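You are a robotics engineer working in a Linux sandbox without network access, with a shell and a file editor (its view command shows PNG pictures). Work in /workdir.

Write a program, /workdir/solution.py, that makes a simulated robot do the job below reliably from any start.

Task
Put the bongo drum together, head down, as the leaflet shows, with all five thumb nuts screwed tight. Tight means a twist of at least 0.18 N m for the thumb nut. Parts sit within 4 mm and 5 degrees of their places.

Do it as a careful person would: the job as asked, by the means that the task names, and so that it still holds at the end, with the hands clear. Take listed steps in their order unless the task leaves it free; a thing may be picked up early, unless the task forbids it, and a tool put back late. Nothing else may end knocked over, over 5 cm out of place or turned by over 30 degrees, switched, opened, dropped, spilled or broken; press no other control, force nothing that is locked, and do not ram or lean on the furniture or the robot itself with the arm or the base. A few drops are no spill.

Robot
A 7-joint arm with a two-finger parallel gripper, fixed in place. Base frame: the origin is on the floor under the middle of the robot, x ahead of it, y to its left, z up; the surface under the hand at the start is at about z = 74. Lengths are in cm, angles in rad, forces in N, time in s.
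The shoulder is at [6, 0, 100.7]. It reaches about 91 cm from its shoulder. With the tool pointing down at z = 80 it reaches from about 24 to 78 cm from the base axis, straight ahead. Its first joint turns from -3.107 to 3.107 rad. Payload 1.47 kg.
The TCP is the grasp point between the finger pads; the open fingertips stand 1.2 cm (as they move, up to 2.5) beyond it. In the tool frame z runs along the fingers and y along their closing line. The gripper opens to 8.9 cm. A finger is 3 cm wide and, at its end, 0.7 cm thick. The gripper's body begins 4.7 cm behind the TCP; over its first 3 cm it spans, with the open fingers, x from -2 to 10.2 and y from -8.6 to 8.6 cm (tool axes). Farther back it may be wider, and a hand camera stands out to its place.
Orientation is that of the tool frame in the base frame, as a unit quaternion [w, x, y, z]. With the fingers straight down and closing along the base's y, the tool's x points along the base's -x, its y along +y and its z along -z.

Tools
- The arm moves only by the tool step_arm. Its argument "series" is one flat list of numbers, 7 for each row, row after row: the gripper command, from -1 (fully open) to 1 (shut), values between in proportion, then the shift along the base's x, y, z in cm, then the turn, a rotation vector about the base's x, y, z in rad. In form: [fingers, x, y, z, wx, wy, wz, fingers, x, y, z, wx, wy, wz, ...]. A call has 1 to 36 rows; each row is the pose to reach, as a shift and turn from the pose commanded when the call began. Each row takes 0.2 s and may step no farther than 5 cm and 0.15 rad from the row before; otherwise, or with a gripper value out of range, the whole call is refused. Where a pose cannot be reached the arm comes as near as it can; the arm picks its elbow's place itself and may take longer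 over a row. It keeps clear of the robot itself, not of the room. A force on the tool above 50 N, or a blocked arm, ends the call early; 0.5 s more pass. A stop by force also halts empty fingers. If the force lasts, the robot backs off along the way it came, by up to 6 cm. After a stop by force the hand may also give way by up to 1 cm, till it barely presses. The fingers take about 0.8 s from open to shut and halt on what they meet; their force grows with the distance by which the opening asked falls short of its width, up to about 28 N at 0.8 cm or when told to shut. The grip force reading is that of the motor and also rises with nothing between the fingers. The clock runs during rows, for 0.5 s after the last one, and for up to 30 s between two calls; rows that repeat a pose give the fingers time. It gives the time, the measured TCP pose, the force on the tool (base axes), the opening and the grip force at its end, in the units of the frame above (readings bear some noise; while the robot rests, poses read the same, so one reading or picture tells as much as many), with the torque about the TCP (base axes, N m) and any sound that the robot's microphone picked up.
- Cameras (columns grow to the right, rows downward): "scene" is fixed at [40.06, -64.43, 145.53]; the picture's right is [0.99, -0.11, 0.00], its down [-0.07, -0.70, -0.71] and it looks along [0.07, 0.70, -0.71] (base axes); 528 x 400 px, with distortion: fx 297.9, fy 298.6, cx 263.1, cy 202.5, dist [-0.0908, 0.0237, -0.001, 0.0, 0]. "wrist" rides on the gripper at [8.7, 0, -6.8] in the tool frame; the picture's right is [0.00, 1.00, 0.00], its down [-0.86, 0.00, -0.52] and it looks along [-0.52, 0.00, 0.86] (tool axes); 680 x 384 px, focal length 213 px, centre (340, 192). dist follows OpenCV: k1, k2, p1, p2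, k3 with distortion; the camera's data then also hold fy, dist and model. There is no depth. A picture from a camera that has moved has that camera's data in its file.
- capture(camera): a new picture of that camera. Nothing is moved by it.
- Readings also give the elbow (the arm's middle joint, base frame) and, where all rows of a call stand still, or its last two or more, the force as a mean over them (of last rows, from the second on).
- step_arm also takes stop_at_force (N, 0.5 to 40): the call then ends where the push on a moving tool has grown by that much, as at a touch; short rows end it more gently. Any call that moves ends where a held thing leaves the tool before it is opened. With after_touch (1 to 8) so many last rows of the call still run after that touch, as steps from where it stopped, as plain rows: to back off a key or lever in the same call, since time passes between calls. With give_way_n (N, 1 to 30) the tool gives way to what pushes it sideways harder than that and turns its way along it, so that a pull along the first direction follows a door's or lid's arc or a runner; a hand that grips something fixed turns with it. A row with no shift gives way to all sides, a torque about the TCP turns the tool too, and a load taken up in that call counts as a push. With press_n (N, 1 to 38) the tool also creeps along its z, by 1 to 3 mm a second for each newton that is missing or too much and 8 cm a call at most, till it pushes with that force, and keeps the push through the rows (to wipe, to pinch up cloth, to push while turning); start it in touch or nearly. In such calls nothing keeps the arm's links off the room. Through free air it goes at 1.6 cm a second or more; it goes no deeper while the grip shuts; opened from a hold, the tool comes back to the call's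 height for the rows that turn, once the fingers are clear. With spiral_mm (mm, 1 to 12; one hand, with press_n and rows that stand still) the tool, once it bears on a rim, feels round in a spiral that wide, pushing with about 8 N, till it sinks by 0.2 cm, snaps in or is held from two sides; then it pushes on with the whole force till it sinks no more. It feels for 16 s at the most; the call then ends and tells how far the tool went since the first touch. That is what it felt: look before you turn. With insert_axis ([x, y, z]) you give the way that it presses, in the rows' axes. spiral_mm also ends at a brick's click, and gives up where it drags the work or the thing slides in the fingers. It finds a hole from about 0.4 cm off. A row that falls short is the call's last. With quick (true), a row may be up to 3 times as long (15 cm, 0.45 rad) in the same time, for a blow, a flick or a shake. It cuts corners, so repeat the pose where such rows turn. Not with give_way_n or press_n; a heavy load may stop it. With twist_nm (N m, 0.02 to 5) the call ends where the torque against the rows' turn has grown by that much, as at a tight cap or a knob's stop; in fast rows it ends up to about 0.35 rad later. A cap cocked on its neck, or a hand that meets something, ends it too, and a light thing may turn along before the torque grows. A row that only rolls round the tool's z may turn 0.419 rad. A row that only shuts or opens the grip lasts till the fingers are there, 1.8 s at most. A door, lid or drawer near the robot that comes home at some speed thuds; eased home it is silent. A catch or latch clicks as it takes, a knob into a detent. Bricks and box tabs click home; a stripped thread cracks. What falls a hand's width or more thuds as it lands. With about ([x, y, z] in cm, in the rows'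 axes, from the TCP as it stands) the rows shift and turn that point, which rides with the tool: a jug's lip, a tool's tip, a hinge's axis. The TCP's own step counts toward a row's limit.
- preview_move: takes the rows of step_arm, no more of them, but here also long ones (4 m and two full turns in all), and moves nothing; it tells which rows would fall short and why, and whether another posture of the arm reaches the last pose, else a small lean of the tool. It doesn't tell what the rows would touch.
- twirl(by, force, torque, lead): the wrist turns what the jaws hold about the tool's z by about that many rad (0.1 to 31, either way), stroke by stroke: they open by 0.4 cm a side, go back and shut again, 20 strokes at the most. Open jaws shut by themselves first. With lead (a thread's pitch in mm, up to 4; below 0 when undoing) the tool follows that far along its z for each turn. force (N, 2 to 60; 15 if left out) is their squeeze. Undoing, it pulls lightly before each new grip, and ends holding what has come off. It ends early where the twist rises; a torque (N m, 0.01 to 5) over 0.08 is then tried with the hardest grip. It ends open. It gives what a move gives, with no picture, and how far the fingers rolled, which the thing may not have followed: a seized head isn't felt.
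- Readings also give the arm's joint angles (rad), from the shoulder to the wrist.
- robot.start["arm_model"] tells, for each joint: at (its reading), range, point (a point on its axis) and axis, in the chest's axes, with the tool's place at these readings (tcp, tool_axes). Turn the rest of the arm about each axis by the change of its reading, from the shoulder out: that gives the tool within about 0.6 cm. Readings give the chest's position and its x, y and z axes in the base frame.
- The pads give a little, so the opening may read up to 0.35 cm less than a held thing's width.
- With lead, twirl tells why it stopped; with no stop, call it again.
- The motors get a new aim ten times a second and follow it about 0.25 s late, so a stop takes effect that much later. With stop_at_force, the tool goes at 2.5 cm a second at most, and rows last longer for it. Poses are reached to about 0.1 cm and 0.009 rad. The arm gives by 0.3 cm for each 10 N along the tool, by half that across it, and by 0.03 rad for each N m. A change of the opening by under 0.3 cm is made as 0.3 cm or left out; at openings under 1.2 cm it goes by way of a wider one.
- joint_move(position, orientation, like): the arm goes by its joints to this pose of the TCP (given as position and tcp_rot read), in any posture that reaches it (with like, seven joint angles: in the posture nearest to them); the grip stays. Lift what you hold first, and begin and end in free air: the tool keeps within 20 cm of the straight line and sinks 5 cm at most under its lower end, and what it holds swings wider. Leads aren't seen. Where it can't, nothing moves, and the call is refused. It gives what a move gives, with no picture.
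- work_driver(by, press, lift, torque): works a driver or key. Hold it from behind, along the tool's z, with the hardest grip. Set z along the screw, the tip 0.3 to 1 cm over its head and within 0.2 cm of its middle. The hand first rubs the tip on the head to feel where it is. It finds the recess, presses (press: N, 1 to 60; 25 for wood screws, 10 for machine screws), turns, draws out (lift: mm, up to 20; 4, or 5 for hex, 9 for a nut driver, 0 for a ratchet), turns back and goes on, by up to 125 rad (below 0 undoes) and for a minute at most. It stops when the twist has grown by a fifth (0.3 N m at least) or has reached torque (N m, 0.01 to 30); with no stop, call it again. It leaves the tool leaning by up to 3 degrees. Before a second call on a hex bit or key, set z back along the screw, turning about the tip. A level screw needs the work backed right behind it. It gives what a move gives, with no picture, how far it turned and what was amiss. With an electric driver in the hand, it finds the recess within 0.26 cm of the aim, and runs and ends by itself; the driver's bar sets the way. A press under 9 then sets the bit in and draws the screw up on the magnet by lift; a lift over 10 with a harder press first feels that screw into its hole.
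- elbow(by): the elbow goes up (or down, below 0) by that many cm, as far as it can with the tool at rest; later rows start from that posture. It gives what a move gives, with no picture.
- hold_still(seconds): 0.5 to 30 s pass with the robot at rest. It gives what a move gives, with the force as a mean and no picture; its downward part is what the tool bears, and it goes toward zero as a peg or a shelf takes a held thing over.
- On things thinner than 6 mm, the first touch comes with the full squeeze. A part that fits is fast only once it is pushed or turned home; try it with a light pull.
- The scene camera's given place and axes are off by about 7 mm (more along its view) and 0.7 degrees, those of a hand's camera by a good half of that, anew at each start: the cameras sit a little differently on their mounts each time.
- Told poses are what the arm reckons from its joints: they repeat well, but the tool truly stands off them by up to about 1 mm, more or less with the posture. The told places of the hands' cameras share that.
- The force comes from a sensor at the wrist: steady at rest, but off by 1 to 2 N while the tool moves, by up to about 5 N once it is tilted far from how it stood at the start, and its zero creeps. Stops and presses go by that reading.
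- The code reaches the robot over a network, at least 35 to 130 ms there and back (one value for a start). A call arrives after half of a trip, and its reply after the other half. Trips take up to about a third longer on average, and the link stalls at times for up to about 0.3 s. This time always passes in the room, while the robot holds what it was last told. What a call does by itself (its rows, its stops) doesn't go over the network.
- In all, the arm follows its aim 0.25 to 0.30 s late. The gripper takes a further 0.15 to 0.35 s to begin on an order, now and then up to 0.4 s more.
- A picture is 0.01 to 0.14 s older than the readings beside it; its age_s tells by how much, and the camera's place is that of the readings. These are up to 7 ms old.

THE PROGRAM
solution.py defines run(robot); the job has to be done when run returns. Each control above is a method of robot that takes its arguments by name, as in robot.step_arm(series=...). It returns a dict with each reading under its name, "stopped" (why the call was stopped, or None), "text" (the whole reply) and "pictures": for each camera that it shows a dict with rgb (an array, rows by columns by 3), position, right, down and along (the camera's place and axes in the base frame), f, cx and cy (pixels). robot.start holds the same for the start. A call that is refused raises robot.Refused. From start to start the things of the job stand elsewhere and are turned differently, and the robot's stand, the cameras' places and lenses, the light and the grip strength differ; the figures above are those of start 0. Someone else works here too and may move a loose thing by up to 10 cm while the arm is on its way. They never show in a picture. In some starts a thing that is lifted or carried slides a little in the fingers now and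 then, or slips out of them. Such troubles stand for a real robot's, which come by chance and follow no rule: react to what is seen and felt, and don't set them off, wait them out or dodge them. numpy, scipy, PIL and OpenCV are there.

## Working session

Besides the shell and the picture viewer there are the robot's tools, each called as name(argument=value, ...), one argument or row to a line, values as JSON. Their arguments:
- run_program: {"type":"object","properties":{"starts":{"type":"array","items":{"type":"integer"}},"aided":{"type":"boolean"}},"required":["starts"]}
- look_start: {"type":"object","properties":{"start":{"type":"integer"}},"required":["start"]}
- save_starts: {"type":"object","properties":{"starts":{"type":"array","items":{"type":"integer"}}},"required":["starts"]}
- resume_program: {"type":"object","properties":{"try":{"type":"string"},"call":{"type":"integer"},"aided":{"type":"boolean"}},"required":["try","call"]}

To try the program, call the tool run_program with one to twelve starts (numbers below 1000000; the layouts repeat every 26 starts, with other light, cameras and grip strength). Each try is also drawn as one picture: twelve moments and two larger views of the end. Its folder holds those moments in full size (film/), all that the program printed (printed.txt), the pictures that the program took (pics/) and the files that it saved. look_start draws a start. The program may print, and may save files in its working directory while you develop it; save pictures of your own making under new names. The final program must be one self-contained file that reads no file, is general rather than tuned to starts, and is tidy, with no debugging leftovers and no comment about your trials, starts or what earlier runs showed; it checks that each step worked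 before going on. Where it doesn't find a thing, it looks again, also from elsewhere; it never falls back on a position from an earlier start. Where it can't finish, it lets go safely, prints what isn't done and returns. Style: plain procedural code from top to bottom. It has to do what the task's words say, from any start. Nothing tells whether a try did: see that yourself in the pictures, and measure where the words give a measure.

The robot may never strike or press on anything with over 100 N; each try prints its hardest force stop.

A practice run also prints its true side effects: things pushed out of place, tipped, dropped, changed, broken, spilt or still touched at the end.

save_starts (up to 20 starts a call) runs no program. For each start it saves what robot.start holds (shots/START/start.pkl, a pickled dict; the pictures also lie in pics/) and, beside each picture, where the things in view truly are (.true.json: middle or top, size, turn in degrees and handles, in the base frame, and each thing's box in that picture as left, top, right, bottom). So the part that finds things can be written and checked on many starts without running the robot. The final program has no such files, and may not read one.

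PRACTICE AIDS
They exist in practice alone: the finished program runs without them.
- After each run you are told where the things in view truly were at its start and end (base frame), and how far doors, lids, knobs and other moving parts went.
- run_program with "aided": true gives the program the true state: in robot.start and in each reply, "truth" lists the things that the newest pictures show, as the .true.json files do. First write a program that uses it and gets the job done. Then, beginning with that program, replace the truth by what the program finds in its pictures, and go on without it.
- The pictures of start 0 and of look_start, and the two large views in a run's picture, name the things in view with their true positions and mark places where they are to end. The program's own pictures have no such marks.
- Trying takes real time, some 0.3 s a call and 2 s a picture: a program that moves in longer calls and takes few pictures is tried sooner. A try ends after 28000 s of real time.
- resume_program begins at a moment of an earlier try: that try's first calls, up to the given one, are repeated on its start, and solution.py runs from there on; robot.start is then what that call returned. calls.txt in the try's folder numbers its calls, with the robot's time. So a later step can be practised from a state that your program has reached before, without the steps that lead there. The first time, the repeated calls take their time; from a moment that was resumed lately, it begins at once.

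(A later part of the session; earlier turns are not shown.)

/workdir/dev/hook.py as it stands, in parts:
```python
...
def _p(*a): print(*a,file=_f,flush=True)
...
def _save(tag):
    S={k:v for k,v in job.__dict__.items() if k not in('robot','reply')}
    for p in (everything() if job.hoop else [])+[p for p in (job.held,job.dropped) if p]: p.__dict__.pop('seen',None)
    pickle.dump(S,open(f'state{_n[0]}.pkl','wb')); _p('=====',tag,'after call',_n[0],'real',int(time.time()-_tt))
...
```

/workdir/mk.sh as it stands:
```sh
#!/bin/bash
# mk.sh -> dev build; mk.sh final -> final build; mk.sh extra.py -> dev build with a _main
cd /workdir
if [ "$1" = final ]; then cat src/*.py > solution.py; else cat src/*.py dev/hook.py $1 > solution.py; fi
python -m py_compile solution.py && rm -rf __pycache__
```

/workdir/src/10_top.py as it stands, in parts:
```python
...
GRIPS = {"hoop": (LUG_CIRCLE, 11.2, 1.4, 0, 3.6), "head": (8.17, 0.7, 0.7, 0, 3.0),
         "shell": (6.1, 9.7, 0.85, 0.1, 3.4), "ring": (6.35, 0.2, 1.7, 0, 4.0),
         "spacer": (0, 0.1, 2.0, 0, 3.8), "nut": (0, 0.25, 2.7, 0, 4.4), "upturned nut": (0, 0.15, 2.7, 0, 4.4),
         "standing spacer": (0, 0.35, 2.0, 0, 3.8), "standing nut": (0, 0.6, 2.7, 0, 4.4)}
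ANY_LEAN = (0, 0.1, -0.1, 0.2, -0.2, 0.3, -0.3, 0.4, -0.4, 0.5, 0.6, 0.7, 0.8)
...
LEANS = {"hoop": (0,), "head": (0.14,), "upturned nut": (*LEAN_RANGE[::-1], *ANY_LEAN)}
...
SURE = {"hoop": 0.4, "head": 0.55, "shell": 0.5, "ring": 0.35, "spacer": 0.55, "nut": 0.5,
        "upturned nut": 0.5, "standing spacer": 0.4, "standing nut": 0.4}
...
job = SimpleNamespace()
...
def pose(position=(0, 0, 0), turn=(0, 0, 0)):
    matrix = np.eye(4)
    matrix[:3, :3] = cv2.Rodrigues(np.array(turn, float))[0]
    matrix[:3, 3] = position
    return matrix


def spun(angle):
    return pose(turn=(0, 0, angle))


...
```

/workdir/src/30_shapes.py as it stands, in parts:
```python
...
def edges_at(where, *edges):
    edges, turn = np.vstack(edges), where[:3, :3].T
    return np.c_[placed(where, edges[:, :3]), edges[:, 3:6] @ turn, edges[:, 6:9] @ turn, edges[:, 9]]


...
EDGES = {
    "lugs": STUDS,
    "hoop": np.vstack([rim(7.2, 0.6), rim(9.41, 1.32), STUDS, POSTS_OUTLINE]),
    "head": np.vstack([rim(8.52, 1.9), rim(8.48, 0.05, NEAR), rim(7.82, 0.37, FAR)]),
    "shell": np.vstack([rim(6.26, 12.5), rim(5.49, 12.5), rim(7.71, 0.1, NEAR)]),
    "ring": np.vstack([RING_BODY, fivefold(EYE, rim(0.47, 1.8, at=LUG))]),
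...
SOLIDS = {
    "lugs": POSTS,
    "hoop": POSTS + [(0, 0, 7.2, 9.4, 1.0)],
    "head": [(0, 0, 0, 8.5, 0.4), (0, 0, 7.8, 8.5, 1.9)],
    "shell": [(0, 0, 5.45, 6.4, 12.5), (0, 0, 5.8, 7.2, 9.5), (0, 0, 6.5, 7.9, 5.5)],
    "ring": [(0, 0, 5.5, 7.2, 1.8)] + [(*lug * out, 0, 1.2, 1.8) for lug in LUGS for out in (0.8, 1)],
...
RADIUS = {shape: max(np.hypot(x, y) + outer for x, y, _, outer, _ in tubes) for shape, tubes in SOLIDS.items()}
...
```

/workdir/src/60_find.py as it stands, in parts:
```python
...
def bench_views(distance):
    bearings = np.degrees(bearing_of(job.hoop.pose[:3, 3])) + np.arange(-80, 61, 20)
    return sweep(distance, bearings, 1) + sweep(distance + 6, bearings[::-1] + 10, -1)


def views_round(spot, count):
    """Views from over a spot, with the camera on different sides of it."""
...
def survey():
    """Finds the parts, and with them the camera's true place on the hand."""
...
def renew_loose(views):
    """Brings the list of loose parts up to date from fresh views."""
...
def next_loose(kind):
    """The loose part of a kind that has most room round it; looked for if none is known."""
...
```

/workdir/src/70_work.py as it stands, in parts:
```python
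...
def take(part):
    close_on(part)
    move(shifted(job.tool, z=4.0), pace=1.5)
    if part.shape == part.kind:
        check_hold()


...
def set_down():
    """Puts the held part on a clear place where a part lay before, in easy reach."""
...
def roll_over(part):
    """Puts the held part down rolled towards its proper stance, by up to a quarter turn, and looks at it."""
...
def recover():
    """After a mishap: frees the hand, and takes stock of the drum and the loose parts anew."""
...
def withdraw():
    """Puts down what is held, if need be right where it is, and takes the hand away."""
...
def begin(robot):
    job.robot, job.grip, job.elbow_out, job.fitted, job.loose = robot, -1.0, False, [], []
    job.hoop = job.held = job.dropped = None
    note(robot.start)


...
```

```bash
cd /workdir
cat > dev/x4.py <<'E'
def _tumble(kind,twice=False):
    f='fake '+kind
    for D in (GRIPS,SOLIDS,RADIUS,EDGES,SURE): D[f]=D[kind]
    LEANS[f]=LEANS['upturned nut']
    p=next_loose(kind); p.shape=f; take(p); roll_over(p); spot=p.pose[:3,3]
    q=[o for o in job.loose if np.linalg.norm(o.pose[:3,3]-spot)<5]
    print('tumbled',kind,[(o.shape,round(o.score,2)) for o in q])
    if twice and q and 'standing' in q[0].shape:
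        p=q[0]; p.pose=p.pose@spun(np.pi); p.edges=edges_at(spun(np.pi),p.edges); take(p); roll_over(p); spot=p.pose[:3,3]
        q=[o for o in job.loose if np.linalg.norm(o.pose[:3,3]-spot)<5]; print('twice',[(o.shape,round(o.score,2)) for o in q])
    return spot
def _main(robot):
    begin(robot); survey(); spots=[]
    for kind,twice in (('spacer',0),('nut',1),('nut',0),('spacer',0)):
        try:
            keep=[p for p in job.loose if any(np.linalg.norm(p.pose[:3,3]-s)<3 for k,s in spots)]
            for p in keep: p.shape=p.shape if p.shape!=p.kind else 'upturned nut' if p.kind=='nut' else p.shape
            spots.append((kind,_tumble(kind,twice)))
        except Trouble as e:
            print('T',e); recover()
    _p('SPOTS',spots); _save('tumbled')
    job.loose=[p for p in job.loose if not any(np.linalg.norm(p.pose[:3,3]-s)<4 for k,s in spots)]
    renew_loose(bench_views(46)); print('swept',[p.shape for p in job.loose if any(np.linalg.norm(p.pose[:3,3]-s)<4 for k,s in spots)])
    for kind,s in spots:
        try:
            renew_loose(views_round(s,4))
            for i in range(5):
                q=[o for o in job.loose if o.kind==kind and np.linalg.norm(o.pose[:3,3]-s)<4]
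                if not q: print('lost',kind); break
                p=q[0]; take(p); print(p.shape,end=', ')
                if p.shape==kind: set_down(); break
                roll_over(p); s=p.pose[:3,3]
        except Trouble as e:
            print('T',e); recover()
    withdraw()
E
./mk.sh dev/x4.py && echo ok
```

```text
ok
```

run_program(
  starts=[1,2,21,10,16,18],
  aided=true,
)

```text
start 1: the program ran to its end; ended at 100 s after 57 calls; force stops 0; side effects: bongo spacer2 is still touched; picture: runs/017_start1/film.png
truly, at the start (base frame, cm): drum hoop middle [32.8, 34.9, 82.4], turned -138.0 degrees; drum head middle [12.3, 50.4, 74.9], turned -38.0 degrees; drum shell middle [29.2, 74.7, 80.2], turned 179.0 degrees; bottom ring middle [63.2, 22.2, 74.9], turned -44.0 degrees; lug spacer middle [45.6, 5.8, 74.4], turned -161.0 degrees; lug spacer middle [43.1, 2.2, 74.4], turned 157.0 degrees; lug spacer middle [50.9, 1.2, 74.4], turned -179.0 degrees; lug spacer middle [53.5, 11.0, 74.4], turned 146.0 degrees; lug spacer middle [63.7, -3.3, 74.4], turned -6.0 degrees; thumb nut middle [43.6, 13.3, 74.7], turned 123.0 degrees; thumb nut middle [60.9, -12.4, 74.7], turned -140.0 degrees; thumb nut middle [51.9, 41.8, 74.7], turned 6.0 degrees; thumb nut middle [68.4, 2.0, 74.7], turned 52.0 degrees; thumb nut middle [59.2, 3.3, 74.7], turned 15.0 degrees
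truly, at the end (base frame, cm): drum hoop middle [32.8, 34.9, 82.4], turned -138.0 degrees; drum head middle [12.3, 50.4, 74.9], turned -38.0 degrees; drum shell middle [29.2, 74.7, 80.2], turned 179.0 degrees; bottom ring middle [63.2, 22.2, 74.9], turned -44.0 degrees; lug spacer middle [45.6, 5.8, 74.4], turned -161.0 degrees; lug spacer middle [43.1, 2.2, 74.4], turned 157.0 degrees; lug spacer middle [50.9, 1.2, 78.5], turned -179.0 degrees; lug spacer middle [53.5, 11.0, 74.4], turned 146.0 degrees; lug spacer middle [63.7, -3.3, 74.4], turned -6.0 degrees; thumb nut middle [43.6, 13.3, 74.7], turned 123.0 degrees; thumb nut middle [60.9, -12.4, 74.7], turned -140.0 degrees; thumb nut middle [51.9, 41.8, 74.7], turned 6.0 degrees; thumb nut middle [68.4, 2.0, 74.7], turned 52.0 degrees; thumb nut middle [59.2, 3.3, 74.7], turned 15.0 degrees; plain castor middle [77.1, -14.2, 78.2], turned -45.0 degrees; braked castor middle [83.8, -8.2, 78.2], turned -45.0 degrees
at call 57 T there's no clear place for the spacer
at call 57 above exception, another exception occurred:

Traceback (most recent call last):
  File "solution.py", line 1400, in run
    try: (globals().get('_main') or _run)(_R(robot))
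         ~~~~~~~~~~~~~~~~~~~~~~~~~~~~~~~~^^^^^^^^^^^
  File "solution.py", line 1425, in _main
    print('T',e); recover()
                  ~~~~~~~^^
  File "solution.py", line 1394, in _g
    def _g(*a): _save((name,)+a); return f(*a)
                                         ~^^^^
  File "solution.py", line 1291, in recover
    set_down()
    ~~~~~~~~^^
  File "solution.py", line 1103, in set_down
    raise Trouble(f"there's no clear place for the {part.kind}")
<run_path>.Trouble: there's no clear place for the spacer

start 2: the program ran to its end; ended at 644 s after 285 calls; force stops 0; side effects: none; picture: runs/017_start2/film.png
truly, at the start (base frame, cm): drum hoop middle [23.0, 56.0, 82.4], turned 8.0 degrees; drum head middle [-4.2, 42.3, 74.9], turned 89.0 degrees; drum shell middle [-9.8, 68.8, 80.2], turned 10.0 degrees; bottom ring middle [52.5, 59.9, 74.9], turned 178.0 degrees; lug spacer middle [48.3, 41.1, 74.4], turned 69.0 degrees; lug spacer middle [24.2, 39.3, 74.4], turned 72.0 degrees; lug spacer middle [63.8, 33.2, 74.4], turned -107.0 degrees; lug spacer middle [30.4, 35.2, 74.4], turned -90.0 degrees; lug spacer middle [55.0, 41.3, 74.4], turned -8.0 degrees; thumb nut middle [31.7, 41.0, 74.7], turned 91.0 degrees; thumb nut middle [42.3, 44.9, 74.7], turned 165.0 degrees; thumb nut middle [60.3, 41.1, 74.7], turned 53.0 degrees; thumb nut middle [36.5, 36.2, 74.7], turned 150.0 degrees; thumb nut middle [43.7, 34.4, 74.7], turned 0.0 degrees
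truly, at the end (base frame, cm): drum hoop middle [23.0, 56.0, 82.4], turned 8.0 degrees; drum head middle [-4.2, 42.3, 74.9], turned 89.0 degrees; drum shell middle [-9.8, 68.8, 80.2], turned 10.0 degrees; bottom ring middle [52.5, 59.9, 74.9], turned 178.0 degrees; lug spacer middle [48.3, 41.1, 74.4], turned 69.0 degrees; lug spacer middle [16.3, 40.2, 74.4], turned 124.0 degrees; lug spacer middle [63.7, 32.7, 74.9], turned -134.0 degrees; lug spacer middle [30.4, 35.2, 74.4], turned -90.0 degrees; lug spacer middle [55.0, 41.3, 74.4], turned -8.0 degrees; thumb nut middle [31.7, 41.0, 74.7], turned 91.0 degrees; thumb nut middle [42.3, 44.9, 74.7], turned 165.0 degrees; thumb nut middle [60.3, 41.1, 74.7], turned 53.0 degrees; thumb nut middle [36.4, 36.2, 75.3], turned 74.0 degrees; thumb nut middle [43.9, 34.2, 75.3], turned -39.0 degrees
tumbled spacer [('spacer', np.float64(0.91))]
tumbled nut []
tumbled nut []
at call 152 T something lies where the spacer was to be put down
swept ['spacer', 'nut']
at call 229 T the fingers missed the spacer
at call 258 T the nut isn't where it was
lost nut

start 21: the program ran to its end; ended at 84 s after 50 calls; force stops 0; side effects: bongo spacer2 is still touched; picture: runs/017_start21/film.png
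truly, at the start (base frame, cm): drum hoop middle [46.4, -6.8, 82.4], turned -93.0 degrees; drum head middle [36.5, 20.7, 74.9], turned 91.0 degrees; drum shell middle [63.3, 25.0, 80.2], turned -13.0 degrees; bottom ring middle [50.5, -33.2, 74.9], turned -89.0 degrees; lug spacer middle [34.4, -36.4, 74.4], turned 102.0 degrees; lug spacer middle [33.8, -31.5, 74.4], turned -18.0 degrees; lug spacer middle [27.2, 2.9, 74.4], turned -152.0 degrees; lug spacer middle [28.3, -6.5, 74.4], turned 139.0 degrees; lug spacer middle [38.2, -56.3, 74.4], turned 157.0 degrees; thumb nut middle [31.4, -49.5, 74.7], turned -141.0 degrees; thumb nut middle [28.4, -35.7, 74.7], turned -132.0 degrees; thumb nut middle [32.6, -22.6, 74.7], turned -120.0 degrees; thumb nut middle [30.2, -57.1, 74.7], turned -45.0 degrees; thumb nut middle [39.6, -47.7, 74.7], turned 103.0 degrees; leaflet middle [76.8, -13.6, 87.3], turned -97.0 degrees
truly, at the end (base frame, cm): drum hoop middle [46.4, -6.8, 82.4], turned -93.0 degrees; drum head middle [36.5, 20.7, 74.9], turned 91.0 degrees; drum shell middle [63.3, 25.0, 80.2], turned -13.0 degrees; bottom ring middle [50.5, -33.2, 74.9], turned -89.0 degrees; lug spacer middle [33.8, -31.5, 74.4], turned -18.0 degrees; lug spacer middle [27.2, 2.9, 78.4], turned -153.0 degrees; lug spacer middle [28.3, -6.5, 74.4], turned 139.0 degrees; thumb nut middle [39.6, -47.7, 74.7], turned 103.0 degrees
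at call 50 T there's no clear place for the spacer
at call 50 above exception, another exception occurred:

Traceback (most recent call last):
  File "solution.py", line 1400, in run
    try: (globals().get('_main') or _run)(_R(robot))
         ~~~~~~~~~~~~~~~~~~~~~~~~~~~~~~~~^^^^^^^^^^^
  File "solution.py", line 1425, in _main
    print('T',e); recover()
                  ~~~~~~~^^
  File "solution.py", line 1394, in _g
    def _g(*a): _save((name,)+a); return f(*a)
                                         ~^^^^
  File "solution.py", line 1291, in recover
    set_down()
    ~~~~~~~~^^
  File "solution.py", line 1103, in set_down
    raise Trouble(f"there's no clear place for the {part.kind}")
<run_path>.Trouble: there's no clear place for the spacer

start 10: the program ran to its end; ended at 726 s after 321 calls; force stops 0; side effects: none; picture: runs/017_start10/film.png
truly, at the start (base frame, cm): drum hoop middle [17.7, 50.4, 82.4], turned -178.0 degrees; drum head middle [-8.2, 35.1, 74.9], turned 110.0 degrees; drum shell middle [-6.1, 56.6, 80.2], turned 4.0 degrees; bottom ring middle [44.5, 53.5, 74.9], turned 0.0 degrees; lug spacer middle [60.2, 42.1, 74.4], turned -44.0 degrees; lug spacer middle [27.1, 34.0, 74.4], turned 166.0 degrees; lug spacer middle [49.3, 35.1, 74.4], turned -135.0 degrees; lug spacer middle [37.1, 39.1, 74.4], turned -172.0 degrees; lug spacer middle [59.0, 29.9, 74.4], turned 147.0 degrees; thumb nut middle [13.2, 30.1, 74.7], turned 173.0 degrees; thumb nut middle [68.1, 41.5, 74.7], turned -54.0 degrees; thumb nut middle [44.0, 32.7, 74.7], turned -146.0 degrees; thumb nut middle [50.3, 29.4, 74.7], turned -24.0 degrees; thumb nut middle [63.1, 55.3, 74.7], turned -110.0 degrees
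truly, at the end (base frame, cm): drum hoop middle [17.7, 50.4, 82.4], turned -178.0 degrees; drum head middle [-8.2, 35.1, 74.9], turned 110.0 degrees; drum shell middle [-6.1, 56.6, 80.2], turned 4.0 degrees; bottom ring middle [44.5, 53.5, 74.9], turned 0.0 degrees; lug spacer middle [13.2, 30.1, 74.4], turned 172.0 degrees; lug spacer middle [27.2, 34.1, 74.4], turned -27.0 degrees; lug spacer middle [49.3, 35.1, 74.4], turned -135.0 degrees; lug spacer middle [37.1, 39.1, 74.4], turned -172.0 degrees; lug spacer middle [59.0, 29.9, 74.4], turned 147.0 degrees; thumb nut middle [37.2, 39.1, 76.2], turned -107.0 degrees; thumb nut middle [68.1, 41.5, 74.7], turned -54.0 degrees; thumb nut middle [44.0, 32.8, 75.3], turned -109.0 degrees; thumb nut middle [50.3, 29.4, 74.7], turned -24.0 degrees; thumb nut middle [63.1, 55.3, 74.7], turned -110.0 degrees; leaflet middle [28.3, 78.2, 87.3], turned -2.0 degrees
tumbled spacer [('spacer', np.float64(0.91))]
tumbled nut []
tumbled nut [('nut', np.float64(0.56))]
tumbled spacer [('spacer', np.float64(0.91))]
swept ['spacer', 'spacer', 'nut']
spacer, lost nut
at call 251 T the nut isn't where it was
spacer, at call 292 T something lies where the spacer was to be put down

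start 16: the program ran to its end; ended at 96 s after 55 calls; force stops 0; side effects: bongo spacer1 is still touched; picture: runs/017_start16/film.png
truly, at the start (base frame, cm): drum hoop middle [46.1, 38.8, 82.4], turned -38.0 degrees; drum head middle [21.9, 51.4, 74.9], turned 152.0 degrees; drum shell middle [35.7, 69.0, 80.2], turned 27.0 degrees; bottom ring middle [82.8, 16.3, 74.9], turned 26.0 degrees; lug spacer middle [59.0, -1.6, 74.4], turned 9.0 degrees; lug spacer middle [48.0, 15.6, 74.4], turned 139.0 degrees; lug spacer middle [31.2, 23.4, 74.4], turned -143.0 degrees; lug spacer middle [46.4, 9.2, 74.4], turned -108.0 degrees; lug spacer middle [68.8, 4.5, 74.4], turned 66.0 degrees; thumb nut middle [16.4, 34.4, 74.7], turned -139.0 degrees; thumb nut middle [42.5, 17.2, 74.7], turned -161.0 degrees; thumb nut middle [51.9, 22.2, 74.7], turned -26.0 degrees; thumb nut middle [54.2, 15.8, 74.7], turned -93.0 degrees; thumb nut middle [78.5, -6.3, 74.7], turned -176.0 degrees
truly, at the end (base frame, cm): drum hoop middle [46.1, 38.8, 82.4], turned -38.0 degrees; drum head middle [21.9, 51.4, 74.9], turned 152.0 degrees; drum shell middle [35.7, 69.0, 80.2], turned 27.0 degrees; bottom ring middle [82.8, 16.3, 74.9], turned 26.0 degrees; lug spacer middle [59.0, -1.6, 74.4], turned 9.0 degrees; lug spacer middle [48.0, 15.5, 78.5], turned 139.0 degrees; lug spacer middle [31.2, 23.4, 74.4], turned -143.0 degrees; lug spacer middle [46.4, 9.2, 74.4], turned -108.0 degrees; lug spacer middle [68.8, 4.5, 74.4], turned 66.0 degrees; thumb nut middle [16.4, 34.4, 74.7], turned -139.0 degrees; thumb nut middle [42.5, 17.2, 74.7], turned -161.0 degrees; thumb nut middle [51.9, 22.2, 74.7], turned -26.0 degrees; thumb nut middle [54.2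, 15.8, 74.7], turned -93.0 degrees; thumb nut middle [78.5, -6.3, 74.7], turned -176.0 degrees; leaflet middle [67.5, 52.8, 87.3], turned -47.0 degrees
at call 55 T there's no clear place for the spacer
at call 55 above exception, another exception occurred:

Traceback (most recent call last):
  File "solution.py", line 1400, in run
    try: (globals().get('_main') or _run)(_R(robot))
         ~~~~~~~~~~~~~~~~~~~~~~~~~~~~~~~~^^^^^^^^^^^
  File "solution.py", line 1425, in _main
    print('T',e); recover()
                  ~~~~~~~^^
  File "solution.py", line 1394, in _g
    def _g(*a): _save((name,)+a); return f(*a)
                                         ~^^^^
  File "solution.py", line 1291, in recover
    set_down()
    ~~~~~~~~^^
  File "solution.py", line 1103, in set_down
    raise Trouble(f"there's no clear place for the {part.kind}")
<run_path>.Trouble: there's no clear place for the spacer

start 18: the program ran to its end; ended at 184 s after 93 calls; force stops 0; side effects: bongo nut2 is still touched; picture: runs/017_start18/film.png
truly, at the start (base frame, cm): drum hoop middle [25.4, 48.7, 82.4], turned -5.0 degrees; drum head middle [-0.3, 36.7, 74.9], turned 1.0 degrees; drum shell middle [-2.2, 56.5, 80.2], turned -106.0 degrees; bottom ring middle [51.4, 54.8, 74.9], turned 0.0 degrees; lug spacer middle [55.8, 31.9, 74.4], turned 60.0 degrees; lug spacer middle [42.9, 36.4, 74.4], turned 142.0 degrees; lug spacer middle [58.2, 39.2, 74.4], turned -84.0 degrees; lug spacer middle [44.3, 29.9, 74.4], turned -104.0 degrees; lug spacer middle [66.9, 56.2, 74.4], turned -53.0 degrees; thumb nut middle [18.9, 31.0, 74.7], turned -77.0 degrees; thumb nut middle [12.5, 28.0, 74.7], turned -112.0 degrees; thumb nut middle [38.1, 30.2, 74.7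], turned -31.0 degrees; thumb nut middle [67.9, 27.8, 74.7], turned -45.0 degrees; thumb nut middle [68.2, 38.0, 74.7], turned 89.0 degrees
truly, at the end (base frame, cm): 
tumbled spacer [('spacer', np.float64(0.94))]
at call 86 T the hand didn't get to its place
at call 93 .py", line 1425, in _main
    print('T',e); recover()
                  ~~~~~~~^^
  File "solution.py", line 1394, in _g
    def _g(*a): _save((name,)+a); return f(*a)
                                         ~^^^^
  File "solution.py", line 1291, in recover
    set_down()
    ~~~~~~~~^^
  File "solution.py", line 1105, in set_down
    carry(*plan)
    ~~~~~^^^^^^^
  File "solution.py", line 1089, in carry
    cross(above, tool)
    ~~~~~^^^^^^^^^^^^^
  File "solution.py", line 308, in cross
    travel(tool, pace=3.0)
    ~~~~~~^^^^^^^^^^^^^^^^
  File "solution.py", line 253, in travel
    raise Trouble("the hand didn't get to its place")
<run_path>.Trouble: the hand didn't get to its place
```

```bash
cd /workdir && dev/lg 017_start18 52 93 230 | grep -v "^ fit" | cut -c1-230
```

```text
52 take>close_on>set_fingers t 88.7 [25.7, 48.01, 96.04] F [0.3, 0.0, 0.1] w 3.8 q [0.11, 0.42, 1.24, 1.83, -0.42, 1.2, 2.21] 
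53 joint close_on>cross>move_joints t 94.5 [44.15, 28.95, 96.07] F [0.3, 1.3, 0.3] w 3.8 q [0.05, 1.13, 1.03, 0.85, -0.17, 2.25, -2.25] 
54 take>close_on>travel>move <8N> t 101.5 [45.7, 30.14, 80.66] F [0.5, 1.5, 0.2] w 3.8 q [0.15, 1.37, 0.91, 0.75, -0.31, 2.11, -2.41] 
55 PIC 22 take>close_on>confirm>look
56 take>close_on>move t 103.4 [45.74, 30.04, 79.73] F [0.2, 1.7, 0.1] w 3.8 q [0.13, 1.37, 0.91, 0.78, -0.31, 2.08, -2.41] 
57 ke>close_on>feel_down>move <4.0N> t 105.6 [45.78, 30.1, 76.68] F [0.5, 1.4, 0.3] w 3.8 q [0.17, 1.44, 0.88, 0.72, -0.34, 2.06, -2.45] 
58 take>close_on>set_fingers t 107.4 [45.78, 30.1, 76.69] F [0.5, 1.3, 0.6] w 1.83 q [0.17, 1.44, 0.88, 0.72, -0.34, 2.06, -2.45] 
59 take>move t 108.8 [45.79, 30.11, 80.73] F [0.5, 1.2, -0.2] w 1.83 q [0.16, 1.37, 0.9, 0.74, -0.3, 2.11, -2.41] 
60 >set_down>carry>go_up>move t 110.9 [44.17, 28.91, 96.47] F [0.7, 1.0, 0.3] w 1.83 q [0.07, 1.12, 0.98, 0.82, -0.14, 2.28, -2.26] 
61 joint wn>carry>cross>move_joints t 115.8 [46.72, 29.65, 96.18] F [0.4, 0.9, -0.1] w 1.83 q [-0.11, 0.7, 0.85, 1.35, -0.04, 1.72, 0.87] 
62 _over>set_down>travel>move <5N> t 122.7 [46.73, 29.62, 80.94] F [0.2, 0.9, 0.0] w 1.83 q [-0.09, 0.86, 0.76, 1.54, -0.15, 1.4, 0.82] 
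63 er>set_down>feel_down>move <3.0N> t 125.4 [46.75, 29.66, 76.9] F [0.3, 0.6, 0.3] w 1.83 q [-0.06, 0.92, 0.72, 1.54, -0.17, 1.34, 0.8] stopped in row 11: TOUCH 
64 et_down>let_go>set_fingers t 126.6 [46.75, 29.65, 76.9] F [0.4, 0.7, 0.0] w 3.16 q [-0.06, 0.92, 0.72, 1.54, -0.17, 1.34, 0.8] 
65 ll_over>set_down>rise>move t 127.8 [46.69, 29.62, 80.88] F [0.3, 0.7, 0.0] w 3.16 q [-0.08, 0.85, 0.75, 1.54, -0.14, 1.4, 0.8] 
66 r>set_down>rise>go_up>move t 129.4 [46.76, 29.61, 96.08] F [0.4, 0.8, 0.0] w 3.16 q [-0.11, 0.69, 0.84, 1.35, -0.04, 1.72, 0.86] 
67 joint ws_round>cross>move_joints t 131.7 [44.48, 29.95, 95.99] F [0.3, 0.0, -0.1] w 3.16 q [-0.66, 0.4, 1.48, 1.96, -0.44, 1.17, 2.23] 
68 PIC 23 roll_over>views_round>look
69 joint ws_round>cross>move_joints t 134.3 [44.52, 30.05, 96.0] F [0.8, 0.0, -0.2] w 3.16 q [-0.66, 0.43, 1.49, 1.96, -0.46, 1.18, 0.67] 
70 PIC 24 roll_over>views_round>look
71 joint ws_round>cross>move_joints t 137.0 [44.55, 30.0, 96.01] F [0.4, -0.5, -0.2] w 3.16 q [-0.67, 0.45, 1.5, 1.96, -0.48, 1.19, -0.88] 
72 PIC 25 roll_over>views_round>look
73 joint ws_round>cross>move_joints t 139.6 [44.51, 30.0, 96.02] F [0.2, 0.6, -0.2] w 3.16 q [-0.67, 0.47, 1.51, 1.96, -0.5, 1.2, -2.44] 
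74 PIC 26 roll_over>views_round>look
75 take>close_on>set_fingers t 156.4 [44.53, 29.94, 96.04] F [0.1, 0.0, -0.1] w 4.35 q [-0.66, 0.47, 1.51, 1.96, -0.5, 1.2, -2.43] 
76 joint close_on>cross>move_joints t 158.4 [39.45, 30.69, 96.12] F [0.3, 1.2, 0.2] w 4.35 q [0.13, 1.1, 1.08, 0.94, -0.26, 2.3, -2.34] 
77 take>close_on>travel>move <8N> t 165.3 [39.45, 30.7, 80.86] F [0.4, 1.6, 0.3] w 4.35 q [0.1, 1.27, 0.99, 1.1, -0.4, 2.04, -2.45] 
78 PIC 27 take>close_on>confirm>look
79 take>close_on>move t 166.5 [39.4, 30.75, 79.84] F [0.8, 1.2, 0.1] w 4.35 q [0.11, 1.28, 0.98, 1.1, -0.4, 2.02, -2.45] 
80 ke>close_on>feel_down>move <4.0N> t 168.5 [39.48, 30.71, 76.86] F [0.6, 1.2, 0.1] w 4.35 q [0.11, 1.32, 0.96, 1.1, -0.43, 1.97, -2.48] 
81 take>close_on>set_fingers t 170.4 [39.48, 30.72, 76.88] F [0.5, 1.3, 0.4] w 2.75 q [0.11, 1.32, 0.96, 1.1, -0.43, 1.97, -2.48] 
82 take>move t 171.8 [39.48, 30.75, 80.92] F [0.4, 1.1, -0.5] w 2.75 q [0.1, 1.26, 0.98, 1.11, -0.39, 2.03, -2.45] 
83 >set_down>carry>go_up>move t 173.9 [39.49, 30.75, 96.75] F [0.2, 1.2, -0.6] w 2.75 q [0.14, 1.08, 1.05, 0.93, -0.23, 2.31, -2.36] 
84 joint_move REFUSED it found no way there; nothing moved [-0.37 0.49 1.04 1.74 0.09 1.52 0.96]
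85 wn>carry>cross>travel>move t 177.1 [39.95, 30.16, 96.39] F [0.5, 0.8, -0.6] w 2.75 q [0.18, 1.85, 2.6, 1.28, -1.41, 2.72, -3.06] {'out of reach, approached as far as the arm can': 'row 12 (row 12: joint 7 at its end (1 is at th
86 _over>set_down>travel>move <5N> t 177.9 [39.92, 30.18, 96.42] F [0.6, 0.8, -0.7] w 2.75 q [0.18, 1.85, 2.59, 1.28, -1.41, 2.72, -3.06] {'out of reach, approached as far as the arm can': 'row 1 (row 1: joint 7 at its end (1 is a
TROUBLE the hand didn't get to its place roll_over>set_down>travel
===== ('recover',) after call 86 real 203
87 >set_down>carry>go_up>move t 179.0 [39.89, 30.2, 97.4] F [0.1, 1.0, -0.7] w 2.75 q [0.18, 1.83, 2.6, 1.26, -1.4, 2.72, -3.05] 
88 wn>carry>cross>travel>move t 179.9 [39.9, 30.2, 97.39] F [0.2, 0.8, -0.7] w 2.75 q [0.18, 1.83, 2.6, 1.26, -1.4, 2.72, -3.05] {'out of reach, approached as far as the arm can': 'row 1 (row 1: joint 7 at its end (1 is at the sho
89 wn>carry>cross>travel>move t 180.7 [39.9, 30.19, 97.39] F [0.3, 0.8, -0.8] w 2.75 q [0.18, 1.83, 2.6, 1.26, -1.4, 2.72, -3.05] {'out of reach, approached as far as the arm can': 'row 1 (row 1: joint 7 at its end (1 is at the sh
90 wn>carry>cross>travel>move t 181.6 [39.9, 30.2, 97.39] F [0.2, 0.7, -0.7] w 2.75 q [0.18, 1.83, 2.6, 1.26, -1.4, 2.72, -3.05] {'out of reach, approached as far as the arm can': 'row 1 (row 1: joint 7 at its end (1 is at the sho
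91 wn>carry>cross>travel>move t 182.3 [39.9, 30.19, 97.39] F [0.1, 0.9, -0.7] w 2.75 q [0.18, 1.83, 2.6, 1.26, -1.4, 2.72, -3.05] {'out of reach, approached as far as the arm can': 'row 1 (row 1: joint 7 at its end (1 is at the sh
92 wn>carry>cross>travel>move t 183.2 [39.9, 30.19, 97.39] F [0.3, 0.9, -0.8] w 2.75 q [0.18, 1.83, 2.6, 1.26, -1.4, 2.72, -3.05] {'out of reach, approached as far as the arm can': 'row 1 (row 1: joint 7 at its end (1 is at the sh
93 wn>carry>cross>travel>move t 183.9 [39.9, 30.2, 97.39] F [0.2, 0.8, -0.8] w 2.75 q [0.18, 1.83, 2.6, 1.26, -1.4, 2.72, -3.05] {'out of reach, approached as far as the arm can': 'row 1 (row 1: joint 7 at its end (1 is at the sho
TROUBLE the hand didn't get to its place er>set_down>carry>cross>travel
```

```bash
cd /workdir && dev/lg 017_start10 50 125 200 | grep -v "PIC\|views_round" | cut -c1-200 | awk '!/fitW (nut|spacer) [2-9]/ || /agree \[0.[4-9]/' | head -120
```

```text
51 joint ws_round>cross>move_joints t 65.4 [17.77, 51.17, 95.99] F [0.0, 0.0, 0.2] w 8.89 q [0.26, 0.5, 1.29, 1.8, -0.52, 1.23, 2.26] 
 fitW hoop 10 at [17.66 51.29 74.] tilt [-0. 0.] d [-0.03 0.09 0.] [-0. -0. -0.1] agree [0.73 2549.]
 fitW head 8 at [-8.26 35.19 74.] tilt [0. 0.] d [0. 0.03 0.] [-0. 0. 0.] agree [0.92 977.]
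 fitW shell 9 at [-6.09 56.62 74.] tilt [-0. 0.] d [0.05 0.05 0.] [-0. -0. -0.] agree [0.89 1050.]
 fitW ring 8 at [44.43 52.54 74.] tilt [0. -0.] d [0.06 -0.01 -0.] [0. 0. -0.5] agree [0.77 2237.]
 fit hoop 22 at [17.67 51.29 74.] tilt [-0. 0.] d [0.01 -0. 0.] [0. 0. -0.3] agree [0.71 3727.]
 fit head 22 at [-8.27 35.16 74.] tilt [0. 0.] d [-0.01 -0.03 0.] [-0. 0. 0.] agree [0.92 1560.]
 fit shell 22 at [-6.11 56.64 74.] tilt [-0. 0.] d [-0.02 0.02 0.] [-0. -0. 0.] agree [0.89 1559.]
 fit ring 22 at [44.44 52.55 74.] tilt [0. -0.] d [0.01 0.02 -0.] [0. 0. 0.] agree [0.71 5005.]
 mount [-0.08 -0.41 -0.52 0.12 0.19 0.1] ['ho', 'he', 'sh', 'ri', 'sp', 'sp', 'sp', 'sp', 'sp', 'nu', 'nu', 'nu', 'nu', 'nu']
 fitW hoop 10 at [17.67 51.29 74.] tilt [-0. -0.] d [0. -0. -0.] [0. 0. -0.1] agree [0.73 2549.]
 fitW head 8 at [-8.28 35.14 74.] tilt [0. 0.] d [-0.01 -0.03 -0.] [-0. 0. 0.] agree [0.92 979.]
 fitW shell 9 at [-6.12 56.59 74.] tilt [-0. 0.] d [-0.01 -0.05 -0.] [0. -0. -0.] agree [0.89 1044.]
 fitW ring 8 at [44.44 52.56 74.] tilt [0. -0.] d [0. 0.01 -0.] [0. 0. -0.1] agree [0.77 2240.]
 fit hoop 22 at [17.67 51.29 74.] tilt [-0. -0.] d [-0. 0. 0.] [0. 0. -0.] agree [0.71 3728.]
 fit head 22 at [-8.27 35.16 74.] tilt [0. 0.] d [0.01 0.03 0.] [-0. 0. 0.] agree [0.92 1560.]
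 fit shell 22 at [-6.11 56.64 74.] tilt [-0. 0.] d [0.01 0.05 0.] [-0. -0. 0.] agree [0.89 1559.]
 fit ring 22 at [44.44 52.55 74.] tilt [0. -0.] d [-0. -0.01 -0.] [0. 0. 0.] agree [0.71 5005.]
 mount [-0.08 -0.41 -0.52 0.12 0.19 0.1] ['ho', 'he', 'sh', 'ri', 'sp', 'sp', 'sp', 'sp', 'sp', 'nu', 'nu', 'nu', 'nu', 'nu']
 fitW hoop 4 at [17.68 51.3 74.] tilt [-0. 0.] d [0.01 0.01 -0.] [-0. -0. 0.1] agree [0.8 1272.]
53 take>close_on>set_fingers t 89.8 [17.75, 51.18, 96.01] F [0.0, 0.0, 0.1] w 3.84 q [0.26, 0.5, 1.29, 1.8, -0.52, 1.23, 2.26] 
54 joint close_on>cross>move_joints t 91.5 [19.33, 48.43, 96.16] F [0.1, 0.4, 0.2] w 3.84 q [0.08, 0.48, 1.49, 1.94, -0.7, 1.24, 1.76] 
55 joint close_on>cross>move_joints t 92.9 [20.91, 45.08, 96.28] F [-0.1, 0.3, 0.2] w 3.84 q [-0.48, 0.46, 1.93, 2.25, -0.83, 0.97, 1.23] 
56 joint close_on>cross>move_joints t 94.6 [22.79, 41.63, 96.34] F [0.1, 0.2, 0.1] w 3.84 q [-1.04, 0.55, 2.21, 2.55, -0.77, 0.53, 0.45] 
57 joint close_on>cross>move_joints t 97.1 [24.88, 38.38, 96.24] F [-0.1, 0.1, 0.2] w 3.84 q [-1.24, 0.6, 2.2, 2.62, 0.1, 0.48, -1.02] 
58 close_on>cross>travel>move t 99.0 [27.01, 35.87, 96.13] F [-0.2, 0.2, 0.0] w 3.84 q [-0.86, 0.81, 1.7, 2.29, 0.04, 1.01, -1.61] 
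59 close_on>cross>travel>move t 101.0 [28.46, 33.96, 96.0] F [0.1, 0.0, 0.1] w 3.84 q [-0.39, 1.02, 1.43, 1.78, -0.09, 1.65, -1.9] 
60 take>close_on>travel>move <8N> t 107.9 [28.4, 33.95, 80.76] F [0.2, -0.1, 0.3] w 3.84 q [-0.29, 1.19, 1.18, 1.83, -0.27, 1.45, -2.03] 
 fitW spacer 1 at [27.17 34.03 74.] tilt [-0. -0.] d [0.04 0.01 -0.] [0. 0. -0.] agree [0.91 62.]
62 take>close_on>move t 109.2 [28.47, 34.03, 79.67] F [0.0, -0.2, 0.1] w 3.84 q [-0.28, 1.2, 1.16, 1.82, -0.28, 1.44, -2.04] 
63 ke>close_on>feel_down>move <4.0N> t 111.3 [28.45, 33.97, 76.74] F [0.2, -0.1, 0.2] w 3.84 q [-0.26, 1.24, 1.12, 1.82, -0.32, 1.39, -2.06] 
64 take>close_on>set_fingers t 112.5 [28.46, 33.98, 76.75] F [0.0, 0.0, 0.5] w 1.86 q [-0.26, 1.24, 1.12, 1.82, -0.32, 1.39, -2.06] 
65 take>move t 114.0 [28.43, 33.96, 80.79] F [0.2, -0.1, -0.1] w 1.86 q [-0.3, 1.18, 1.18, 1.84, -0.27, 1.43, -2.03] 
66 >set_down>carry>go_up>move t 116.1 [28.42, 33.95, 96.53] F [0.2, -0.3, -0.1] w 1.86 q [-0.39, 0.99, 1.42, 1.78, -0.07, 1.65, -1.91] 
67 joint wn>carry>cross>move_joints t 118.0 [27.62, 32.92, 97.09] F [0.2, -0.3, 0.0] w 1.86 q [-1.02, 0.43, 1.78, 2.22, 0.3, 1.22, -1.94] 
68 wn>carry>cross>travel>move t 119.8 [26.82, 32.91, 97.39] F [-0.2, -0.1, 0.2] w 1.86 q [-1.52, 0.51, 2.38, 2.47, 0.11, 0.9, -1.3] 
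69 joint wn>carry>cross>move_joints t 121.8 [26.27, 33.58, 97.54] F [0.0, 0.0, 0.0] w 1.86 q [-1.2, 0.59, 2.29, 2.41, -0.4, 1.01, -0.34] 
70 joint wn>carry>cross>move_joints t 123.2 [26.67, 34.55, 97.37] F [0.0, -0.1, 0.0] w 1.86 q [-0.78, 0.48, 1.98, 2.16, -0.45, 1.31, 0.23] 
71 joint wn>carry>cross>move_joints t 124.7 [28.0, 35.02, 96.93] F [-0.3, -0.1, -0.2] w 1.86 q [-0.3, 0.43, 1.45, 1.89, -0.26, 1.53, 0.54] 
72 joint wn>carry>cross>move_joints t 125.9 [29.34, 34.6, 96.3] F [0.2, -0.3, -0.1] w 1.86 q [-0.15, 0.48, 1.12, 1.77, 0.0, 1.62, 0.79] 
73 _over>set_down>travel>move <5N> t 132.9 [29.43, 34.56, 80.81] F [-0.1, -0.2, 0.1] w 1.86 q [-0.02, 0.7, 0.94, 1.93, -0.18, 1.27, 0.79] 
74 er>set_down>feel_down>move <3.0N> t 135.7 [29.4, 34.59, 76.94] F [0.0, -0.1, 0.7] w 1.86 q [0.03, 0.77, 0.87, 1.94, -0.22, 1.2, 0.79] stopped in row 11: TOUCH 
75 et_down>let_go>set_fingers t 136.9 [29.39, 34.59, 76.94] F [-0.1, 0.1, 0.0] w 3.15 q [0.03, 0.77, 0.87, 1.94, -0.22, 1.2, 0.79] 
76 ll_over>set_down>rise>move t 138.3 [29.35, 34.56, 80.89] F [0.0, 0.0, -0.2] w 3.15 q [-0.01, 0.69, 0.93, 1.94, -0.16, 1.27, 0.78] 
77 r>set_down>rise>go_up>move t 140.1 [29.38, 34.56, 96.01] F [0.1, -0.3, -0.2] w 3.15 q [-0.13, 0.46, 1.09, 1.78, 0.01, 1.61, 0.78] 
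78 joint ws_round>cross>move_joints t 142.6 [27.05, 34.06, 96.02] F [0.1, 0.0, 0.1] w 3.15 q [-0.95, 0.48, 2.09, 2.27, -0.45, 1.16, 2.28] 
80 joint ws_round>cross>move_joints t 145.5 [27.06, 34.04, 96.02] F [0.0, 0.1, -0.1] w 3.15 q [-0.93, 0.5, 2.08, 2.27, -0.47, 1.17, 0.72] 
82 joint ws_round>cross>move_joints t 148.3 [27.04, 34.05, 96.0] F [-0.1, -0.1, 0.1] w 3.15 q [-0.91, 0.51, 2.07, 2.27, -0.49, 1.18, -0.83] 
84 joint ws_round>cross>move_joints t 151.1 [27.14, 34.02, 95.99] F [0.1, 0.3, 0.1] w 3.15 q [-0.9, 0.53, 2.06, 2.27, -0.5, 1.18, -2.4] 
 fitW head 2 at [-7.38 35.35 74.] tilt [-0. 0.] d [0.95 0.23 0.] [-0. -0. 0.] agree [0.4 12.]
 fitW ring 4 at [44.44 52.55 74.] tilt [0. -0.] d [0.03 0.03 -0.] [0. 0. 0.3] agree [0.74 1267.]
 fitW spacer 4 at [37.1 39.12 74.] tilt [0. 0.] d [-0.04 0.01 0.] [-0. 0. -0.] agree [0.94 287.]
 fitW spacer 4 at [25.28 33.33 74.] tilt [0. -0.] d [0.01 -0.03 0.] [0. 0. -0.] agree [0.91 287.]
 fitW spacer 4 at [49.31 35.06 74.] tilt [0. 0.] d [0.03 -0.04 -0.] [-0. 0. 0.] agree [0.96 227.]
 fitW spacer 4 at [49.68 35.06 74.] tilt [0. 0.] d [0.4 -0.04 -0.] [-0. 0. 3.] agree [0.63 211.]
 fitW spacer 4 at [49.36 35.1 74.] tilt [-0. -0.] d [0.08 -0. 0.] [0. -0. -3.9] agree [0.59 216.]
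 fitW spacer 4 at [49.31 35.09 74.] tilt [-0. -0.] d [0.03 -0.01 -0.] [0. -0. -13.4] agree [0.45 214.]
 fitW spacer 4 at [49.78 34.96 74.] tilt [0. -0.] d [0.5 -0.14 -0.] [0. 0. 16.] agree [0.57 208.]
 fitW spacer 4 at [49.53 35.06 74.] tilt [0. 0.] d [0.25 -0.04 -0.] [-0. 0. -3.4] agree [0.59 212.]
 fitW spacer 4 at [49.37 35.1 74.] tilt [0. 0.] d [0.09 0. -0.] [-0. 0. -6.9] agree [0.59 215.]
 fitW spacer 4 at [49.33 35.11 74.] tilt [0. 0.] d [0.05 0.01 0.] [-0. -0. -12.1] agree [0.42 214.]
 fitW spacer 4 at [49.65 35. 74.] tilt [0. 0.] d [0.36 -0.1 -0.] [-0. 0. 10.6] agree [0.61 209.]
 fitW spacer 4 at [59.11 29.93 74.] tilt [-0. 0.] d [0.06 0.02 0.] [-0. -0. -0.] agree [0.95 154.]
 fitW spacer 4 at [59.27 29.94 74.] tilt [0. 0.] d [0.22 0.03 0.] [-0. 0. -3.3] agree [0.63 140.]
 fitW spacer 4 at [58.65 30.04 74.] tilt [0. 0.] d [-0.4 0.13 -0.] [-0. 0. -2.9] agree [0.46 142.]
 fitW spacer 4 at [58.67 29.78 74.] tilt [-0. -0.] d [-0.38 -0.13 0.] [0. -0. 18.7] agree [0.4 142.]
 fitW spacer 4 at [58.9 29.71 74.] tilt [0. -0.] d [-0.15 -0.2 0.] [0. 0. 10.5] agree [0.47 142.]
 fitW spacer 4 at [59.28 29.87 74.] tilt [0. -0.] d [0.23 -0.04 -0.] [0. 0. 8.5] agree [0.63 140.]
 fitW spacer 4 at [59.21 29.95 74.] tilt [0. 0.] d [0.16 0.04 0.] [-0. 0. -5.8] agree [0.61 140.]
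 fitW spacer 4 at [58.94 30.19 74.] tilt [0. -0.] d [-0.11 0.28 -0.] [0. 0. -7.6] agree [0.46 142.]
 fitW spacer 4 at [58.6 29.84 74.] tilt [0. -0.] d [-0.45 -0.07 0.] [0. 0. 17.1] agree [0.42 142.]
 fitW spacer 4 at [59.34 29.86 74.] tilt [0. -0.] d [0.29 -0.05 0.] [0. 0. 11.2] agree [0.53 140.]
 fitW spacer 4 at [59.24 29.89 74.] tilt [0. -0.] d [0.19 -0.02 0.] [0. 0. 6.5] agree [0.63 140.]
 fitW nut 4 at [13.2 30.1 74.] tilt [-0. 0.] d [-0.16 -0.1 -0.] [-0. -0. 0.] agree [0.95 250.]
 fitW nut 4 at [44.02 32.72 74.] tilt [0. -0.] d [-0.02 -0.01 -0.] [0. 0. 0.] agree [0.91 315.]
 fitW nut 4 at [44.09 32.73 74.] tilt [0. 0.] d [0.06 0.01 -0.] [-0. 0. 3.5] agree [0.41 393.]
 fitW nut 4 at [44.1 32.67 74.] tilt [0. 0.] d [0.07 -0.05 0.] [-0. 0. 3.] agree [0.4 394.]
 fitW nut 4 at [50.27 29.44 74.] tilt [0. -0.] d [-0.03 0.02 -0.] [0. 0. -0.] agree [0.83 181.]
 fitW nut 4 at [50. 29.54 74.] tilt [0. -0.] d [-0.3 0.13 -0.] [0. 0. 6.4] agree [0.58 216.]
 fitW nut 4 at [49.93 29.55 74.] tilt [-0. -0.] d [-0.36 0.14 -0.] [0. -0. -9.6] agree [0.52 219.]
 fitW nut 4 at [50.77 29.23 74.] tilt [0. -0.] d [0.47 -0.18 -0.] [0. 0. 0.] agree [0.49 286.]
 fitW nut 4 at [50.84 29.34 74.] tilt [0. 0.] d [0.54 -0.07 -0.] [-0. 0. -12.8] agree [0.51 279.]
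 fitW nut 4 at [50.1 29.42 74.] tilt [0. -0.] d [-0.2 0. 0.] [0. 0. 14.3] agree [0.47 231.]
 fitW nut 4 at [50.42 29.35 74.] tilt [0. -0.] d [0.12 -0.06 -0.] [0. 0. 9.9] agree [0.55 217.]
 fitW nut 4 at [50.18 29.48 74.] tilt [-0. -0.] d [-0.12 0.07 -0.] [0. -0. 9.6] agree [0.64 215.]
 fitW nut 1 at [63.17 55.35 74.] tilt [0. 0.] d [0. 0. 0.] [0. 0. 0.] agree [0. 0.]
 fitW nut 1 at [63.17 55.35 74.] tilt [0. 0.] d [0. 0. 0.] [0. 0. 0.] agree [0. 0.]
 fitW nut 1 at [63.17 55.35 74.] tilt [0. 0.] d [0. 0. 0.] [0. 0. 0.] agree [0. 0.]
 fitW nut 1 at [63.17 55.35 74.] tilt [0. 0.] d [-0. -0. 0.] [0. 0. -0.] agree [0. 0.]
 fitW nut 1 at [63.17 55.35 74.] tilt [0. 0.] d [0. 0. 0.] [0. 0. 0.] agree [0. 0.]
 fitW nut 1 at [63.17 55.35 74.] tilt [0. 0.] d [-0. 0. 0.] [0. 0. -0.] agree [0. 0.]
 fitW nut 1 at [63.17 55.35 74.] tilt [0. 0.] d [0. 0. 0.] [0. 0. -0.] agree [0. 0.]
 fitW nut 1 at [63.17 55.35 74.] tilt [0. 0.] d [0. 0. 0.] [0. 0. 0.] agree [0. 0.]
 fitW nut 1 at [63.17 55.35 74.] tilt [0. 0.] d [0. 0. 0.] [0. 0. 0.] agree [0. 0.]
 fitW nut 1 at [63.17 55.35 74.] tilt [0. 0.] d [0. 0. 0.] [0. 0. 0.] agree [0. 0.]
 fitW nut 1 at [63.17 55.35 74.] tilt [0. 0.] d [0. 0. 0.] [0. 0. 0.] agree [0. 0.]
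 fitW nut 1 at [63.17 55.35 74.] tilt [0. 0.] d [0. 0. 0.] [0. 0. -0.] agree [0. 0.]
 fitW nut 1 at [63.17 55.35 74.] tilt [0. 0.] d [-0. -0. 0.] [0. 0. 0.] agree [0. 0.]
 fitW nut 1 at [63.17 55.35 74.] tilt [0. 0.] d [-0. -0. 0.] [0. 0. -0.] agree [0. 0.]
 fitW nut 1 at [63.17 55.35 74.] tilt [0. 0.] d [-0. 0. 0.] [0. 0. 0.] agree [0. 0.]
 fitW nut 1 at [63.17 55.35 74.] tilt [0. 0.] d [0. 0. 0.] [0. 0. 0.] agree [0. 0.]
 fitW nut 1 at [63.17 55.35 74.] tilt [0. 0.] d [-0. 0. 0.] [0. 0. -0.] agree [0. 0.]
86 take>close_on>set_fingers t 165.6 [27.13, 34.02, 96.0] F [0.2, 0.0, 0.0] w 4.37 q [-0.9, 0.53, 2.06, 2.27, -0.5, 1.18, -2.4] 
87 joint close_on>cross>move_joints t 167.8 [19.6, 33.02, 96.34] F [-0.2, -0.1, 0.0] w 4.37 q [-0.91, 0.59, 2.39, 2.45, -0.74, 1.27, -1.22] 
88 close_on>cross>travel>move t 170.1 [12.94, 30.26, 96.42] F [0.3, 0.1, -0.2] w 4.37 q [-0.84, 0.2, 2.52, 2.24, -0.45, 1.6, -0.5] 
89 take>close_on>travel>move <8N> t 177.1 [13.12, 30.2, 81.2] F [-0.1, 0.0, 0.2] w 4.37 q [-0.9, -0.14, 2.5, 2.43, -0.36, 1.1, -0.5] 
 fitW nut 1 at [13.18 30.1 74.] tilt [0. -0.] d [0.01 0.01 0.] [-0. 0. 0.] agree [0.84 80.]
91 take>close_on>move t 178.3 [13.0, 30.31, 80.06] F [0.2, -0.1, 0.3] w 4.37 q [-0.9, -0.18, 2.5, 2.43, -0.34, 1.06, -0.5] 
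92 ke>close_on>feel_down>move <4.0N> t 180.4 [13.08, 30.24, 77.17] F [0.0, 0.2, 0.1] w 4.37 q [-0.9, -0.28, 2.5, 2.44, -0.29, 0.97, -0.52] 
93 take>close_on>set_fingers t 182.6 [13.08, 30.25, 77.18] F [0.1, 0.3, 0.2] w 2.77 q [-0.9, -0.28, 2.5, 2.44, -0.29, 0.97, -0.52] 
94 take>move t 184.1 [13.08, 30.25, 81.22] F [0.0, -0.1, -0.5] w 2.77 q [-0.86, -0.15, 2.46, 2.43, -0.35, 1.1, -0.5] 
95 >set_down>carry>go_up>move t 186.8 [13.07, 30.26, 97.01] F [-0.1, 0.1, -0.6] w 2.77 q [-0.87, 0.2, 2.55, 2.23, -0.45, 1.62, -0.51] 
96 joint wn>carry>cross>move_joints t 188.1 [18.68, 34.18, 97.52] F [0.1, 0.0, -0.5] w 2.77 q [-0.7, 0.53, 2.2, 2.27, -0.59, 1.4, -0.7] 
97 joint wn>carry>cross>move_joints t 189.6 [24.51, 35.29, 97.59] F [-0.2, 0.0, -0.6] w 2.77 q [-0.96, 0.53, 2.1, 2.27, -0.29, 1.14, -1.27] 
98 wn>carry>cross>travel>move t 191.3 [31.73, 37.04, 96.96] F [-0.2, 0.2, -0.4] w 2.77 q [-0.6, 0.72, 1.57, 1.98, -0.14, 1.25, -1.65] 
99 wn>carry>cross>travel>move t 193.0 [39.44, 38.39, 95.88] F [0.2, -0.1, -0.3] w 2.77 q [-0.23, 1.1, 1.29, 1.4, -0.08, 1.66, -1.82] 
100 _over>set_down>travel>move <5N> t 200.0 [39.45, 38.37, 80.61] F [0.0, 0.2, -0.3] w 2.77 q [-0.18, 1.28, 1.12, 1.44, -0.21, 1.48, -1.98] 
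101 er>set_down>feel_down>move <3.0N> t 202.7 [39.46, 38.48, 76.61] F [-0.2, 0.3, 0.6] w 2.77 q [-0.14, 1.34, 1.07, 1.41, -0.23, 1.45, -2.02] stopped in row 11: TOUCH 
102 et_down>let_go>set_fingers t 204.0 [39.47, 38.48, 76.61] F [-0.1, 0.0, 0.4] w 3.88 q [-0.14, 1.34, 1.07, 1.41, -0.23, 1.45, -2.02] 
103 ll_over>set_down>rise>move t 205.2 [39.44, 38.43, 80.61] F [0.0, 0.1, 0.2] w 3.88 q [-0.17, 1.28, 1.11, 1.44, -0.2, 1.48, -1.98] 
```

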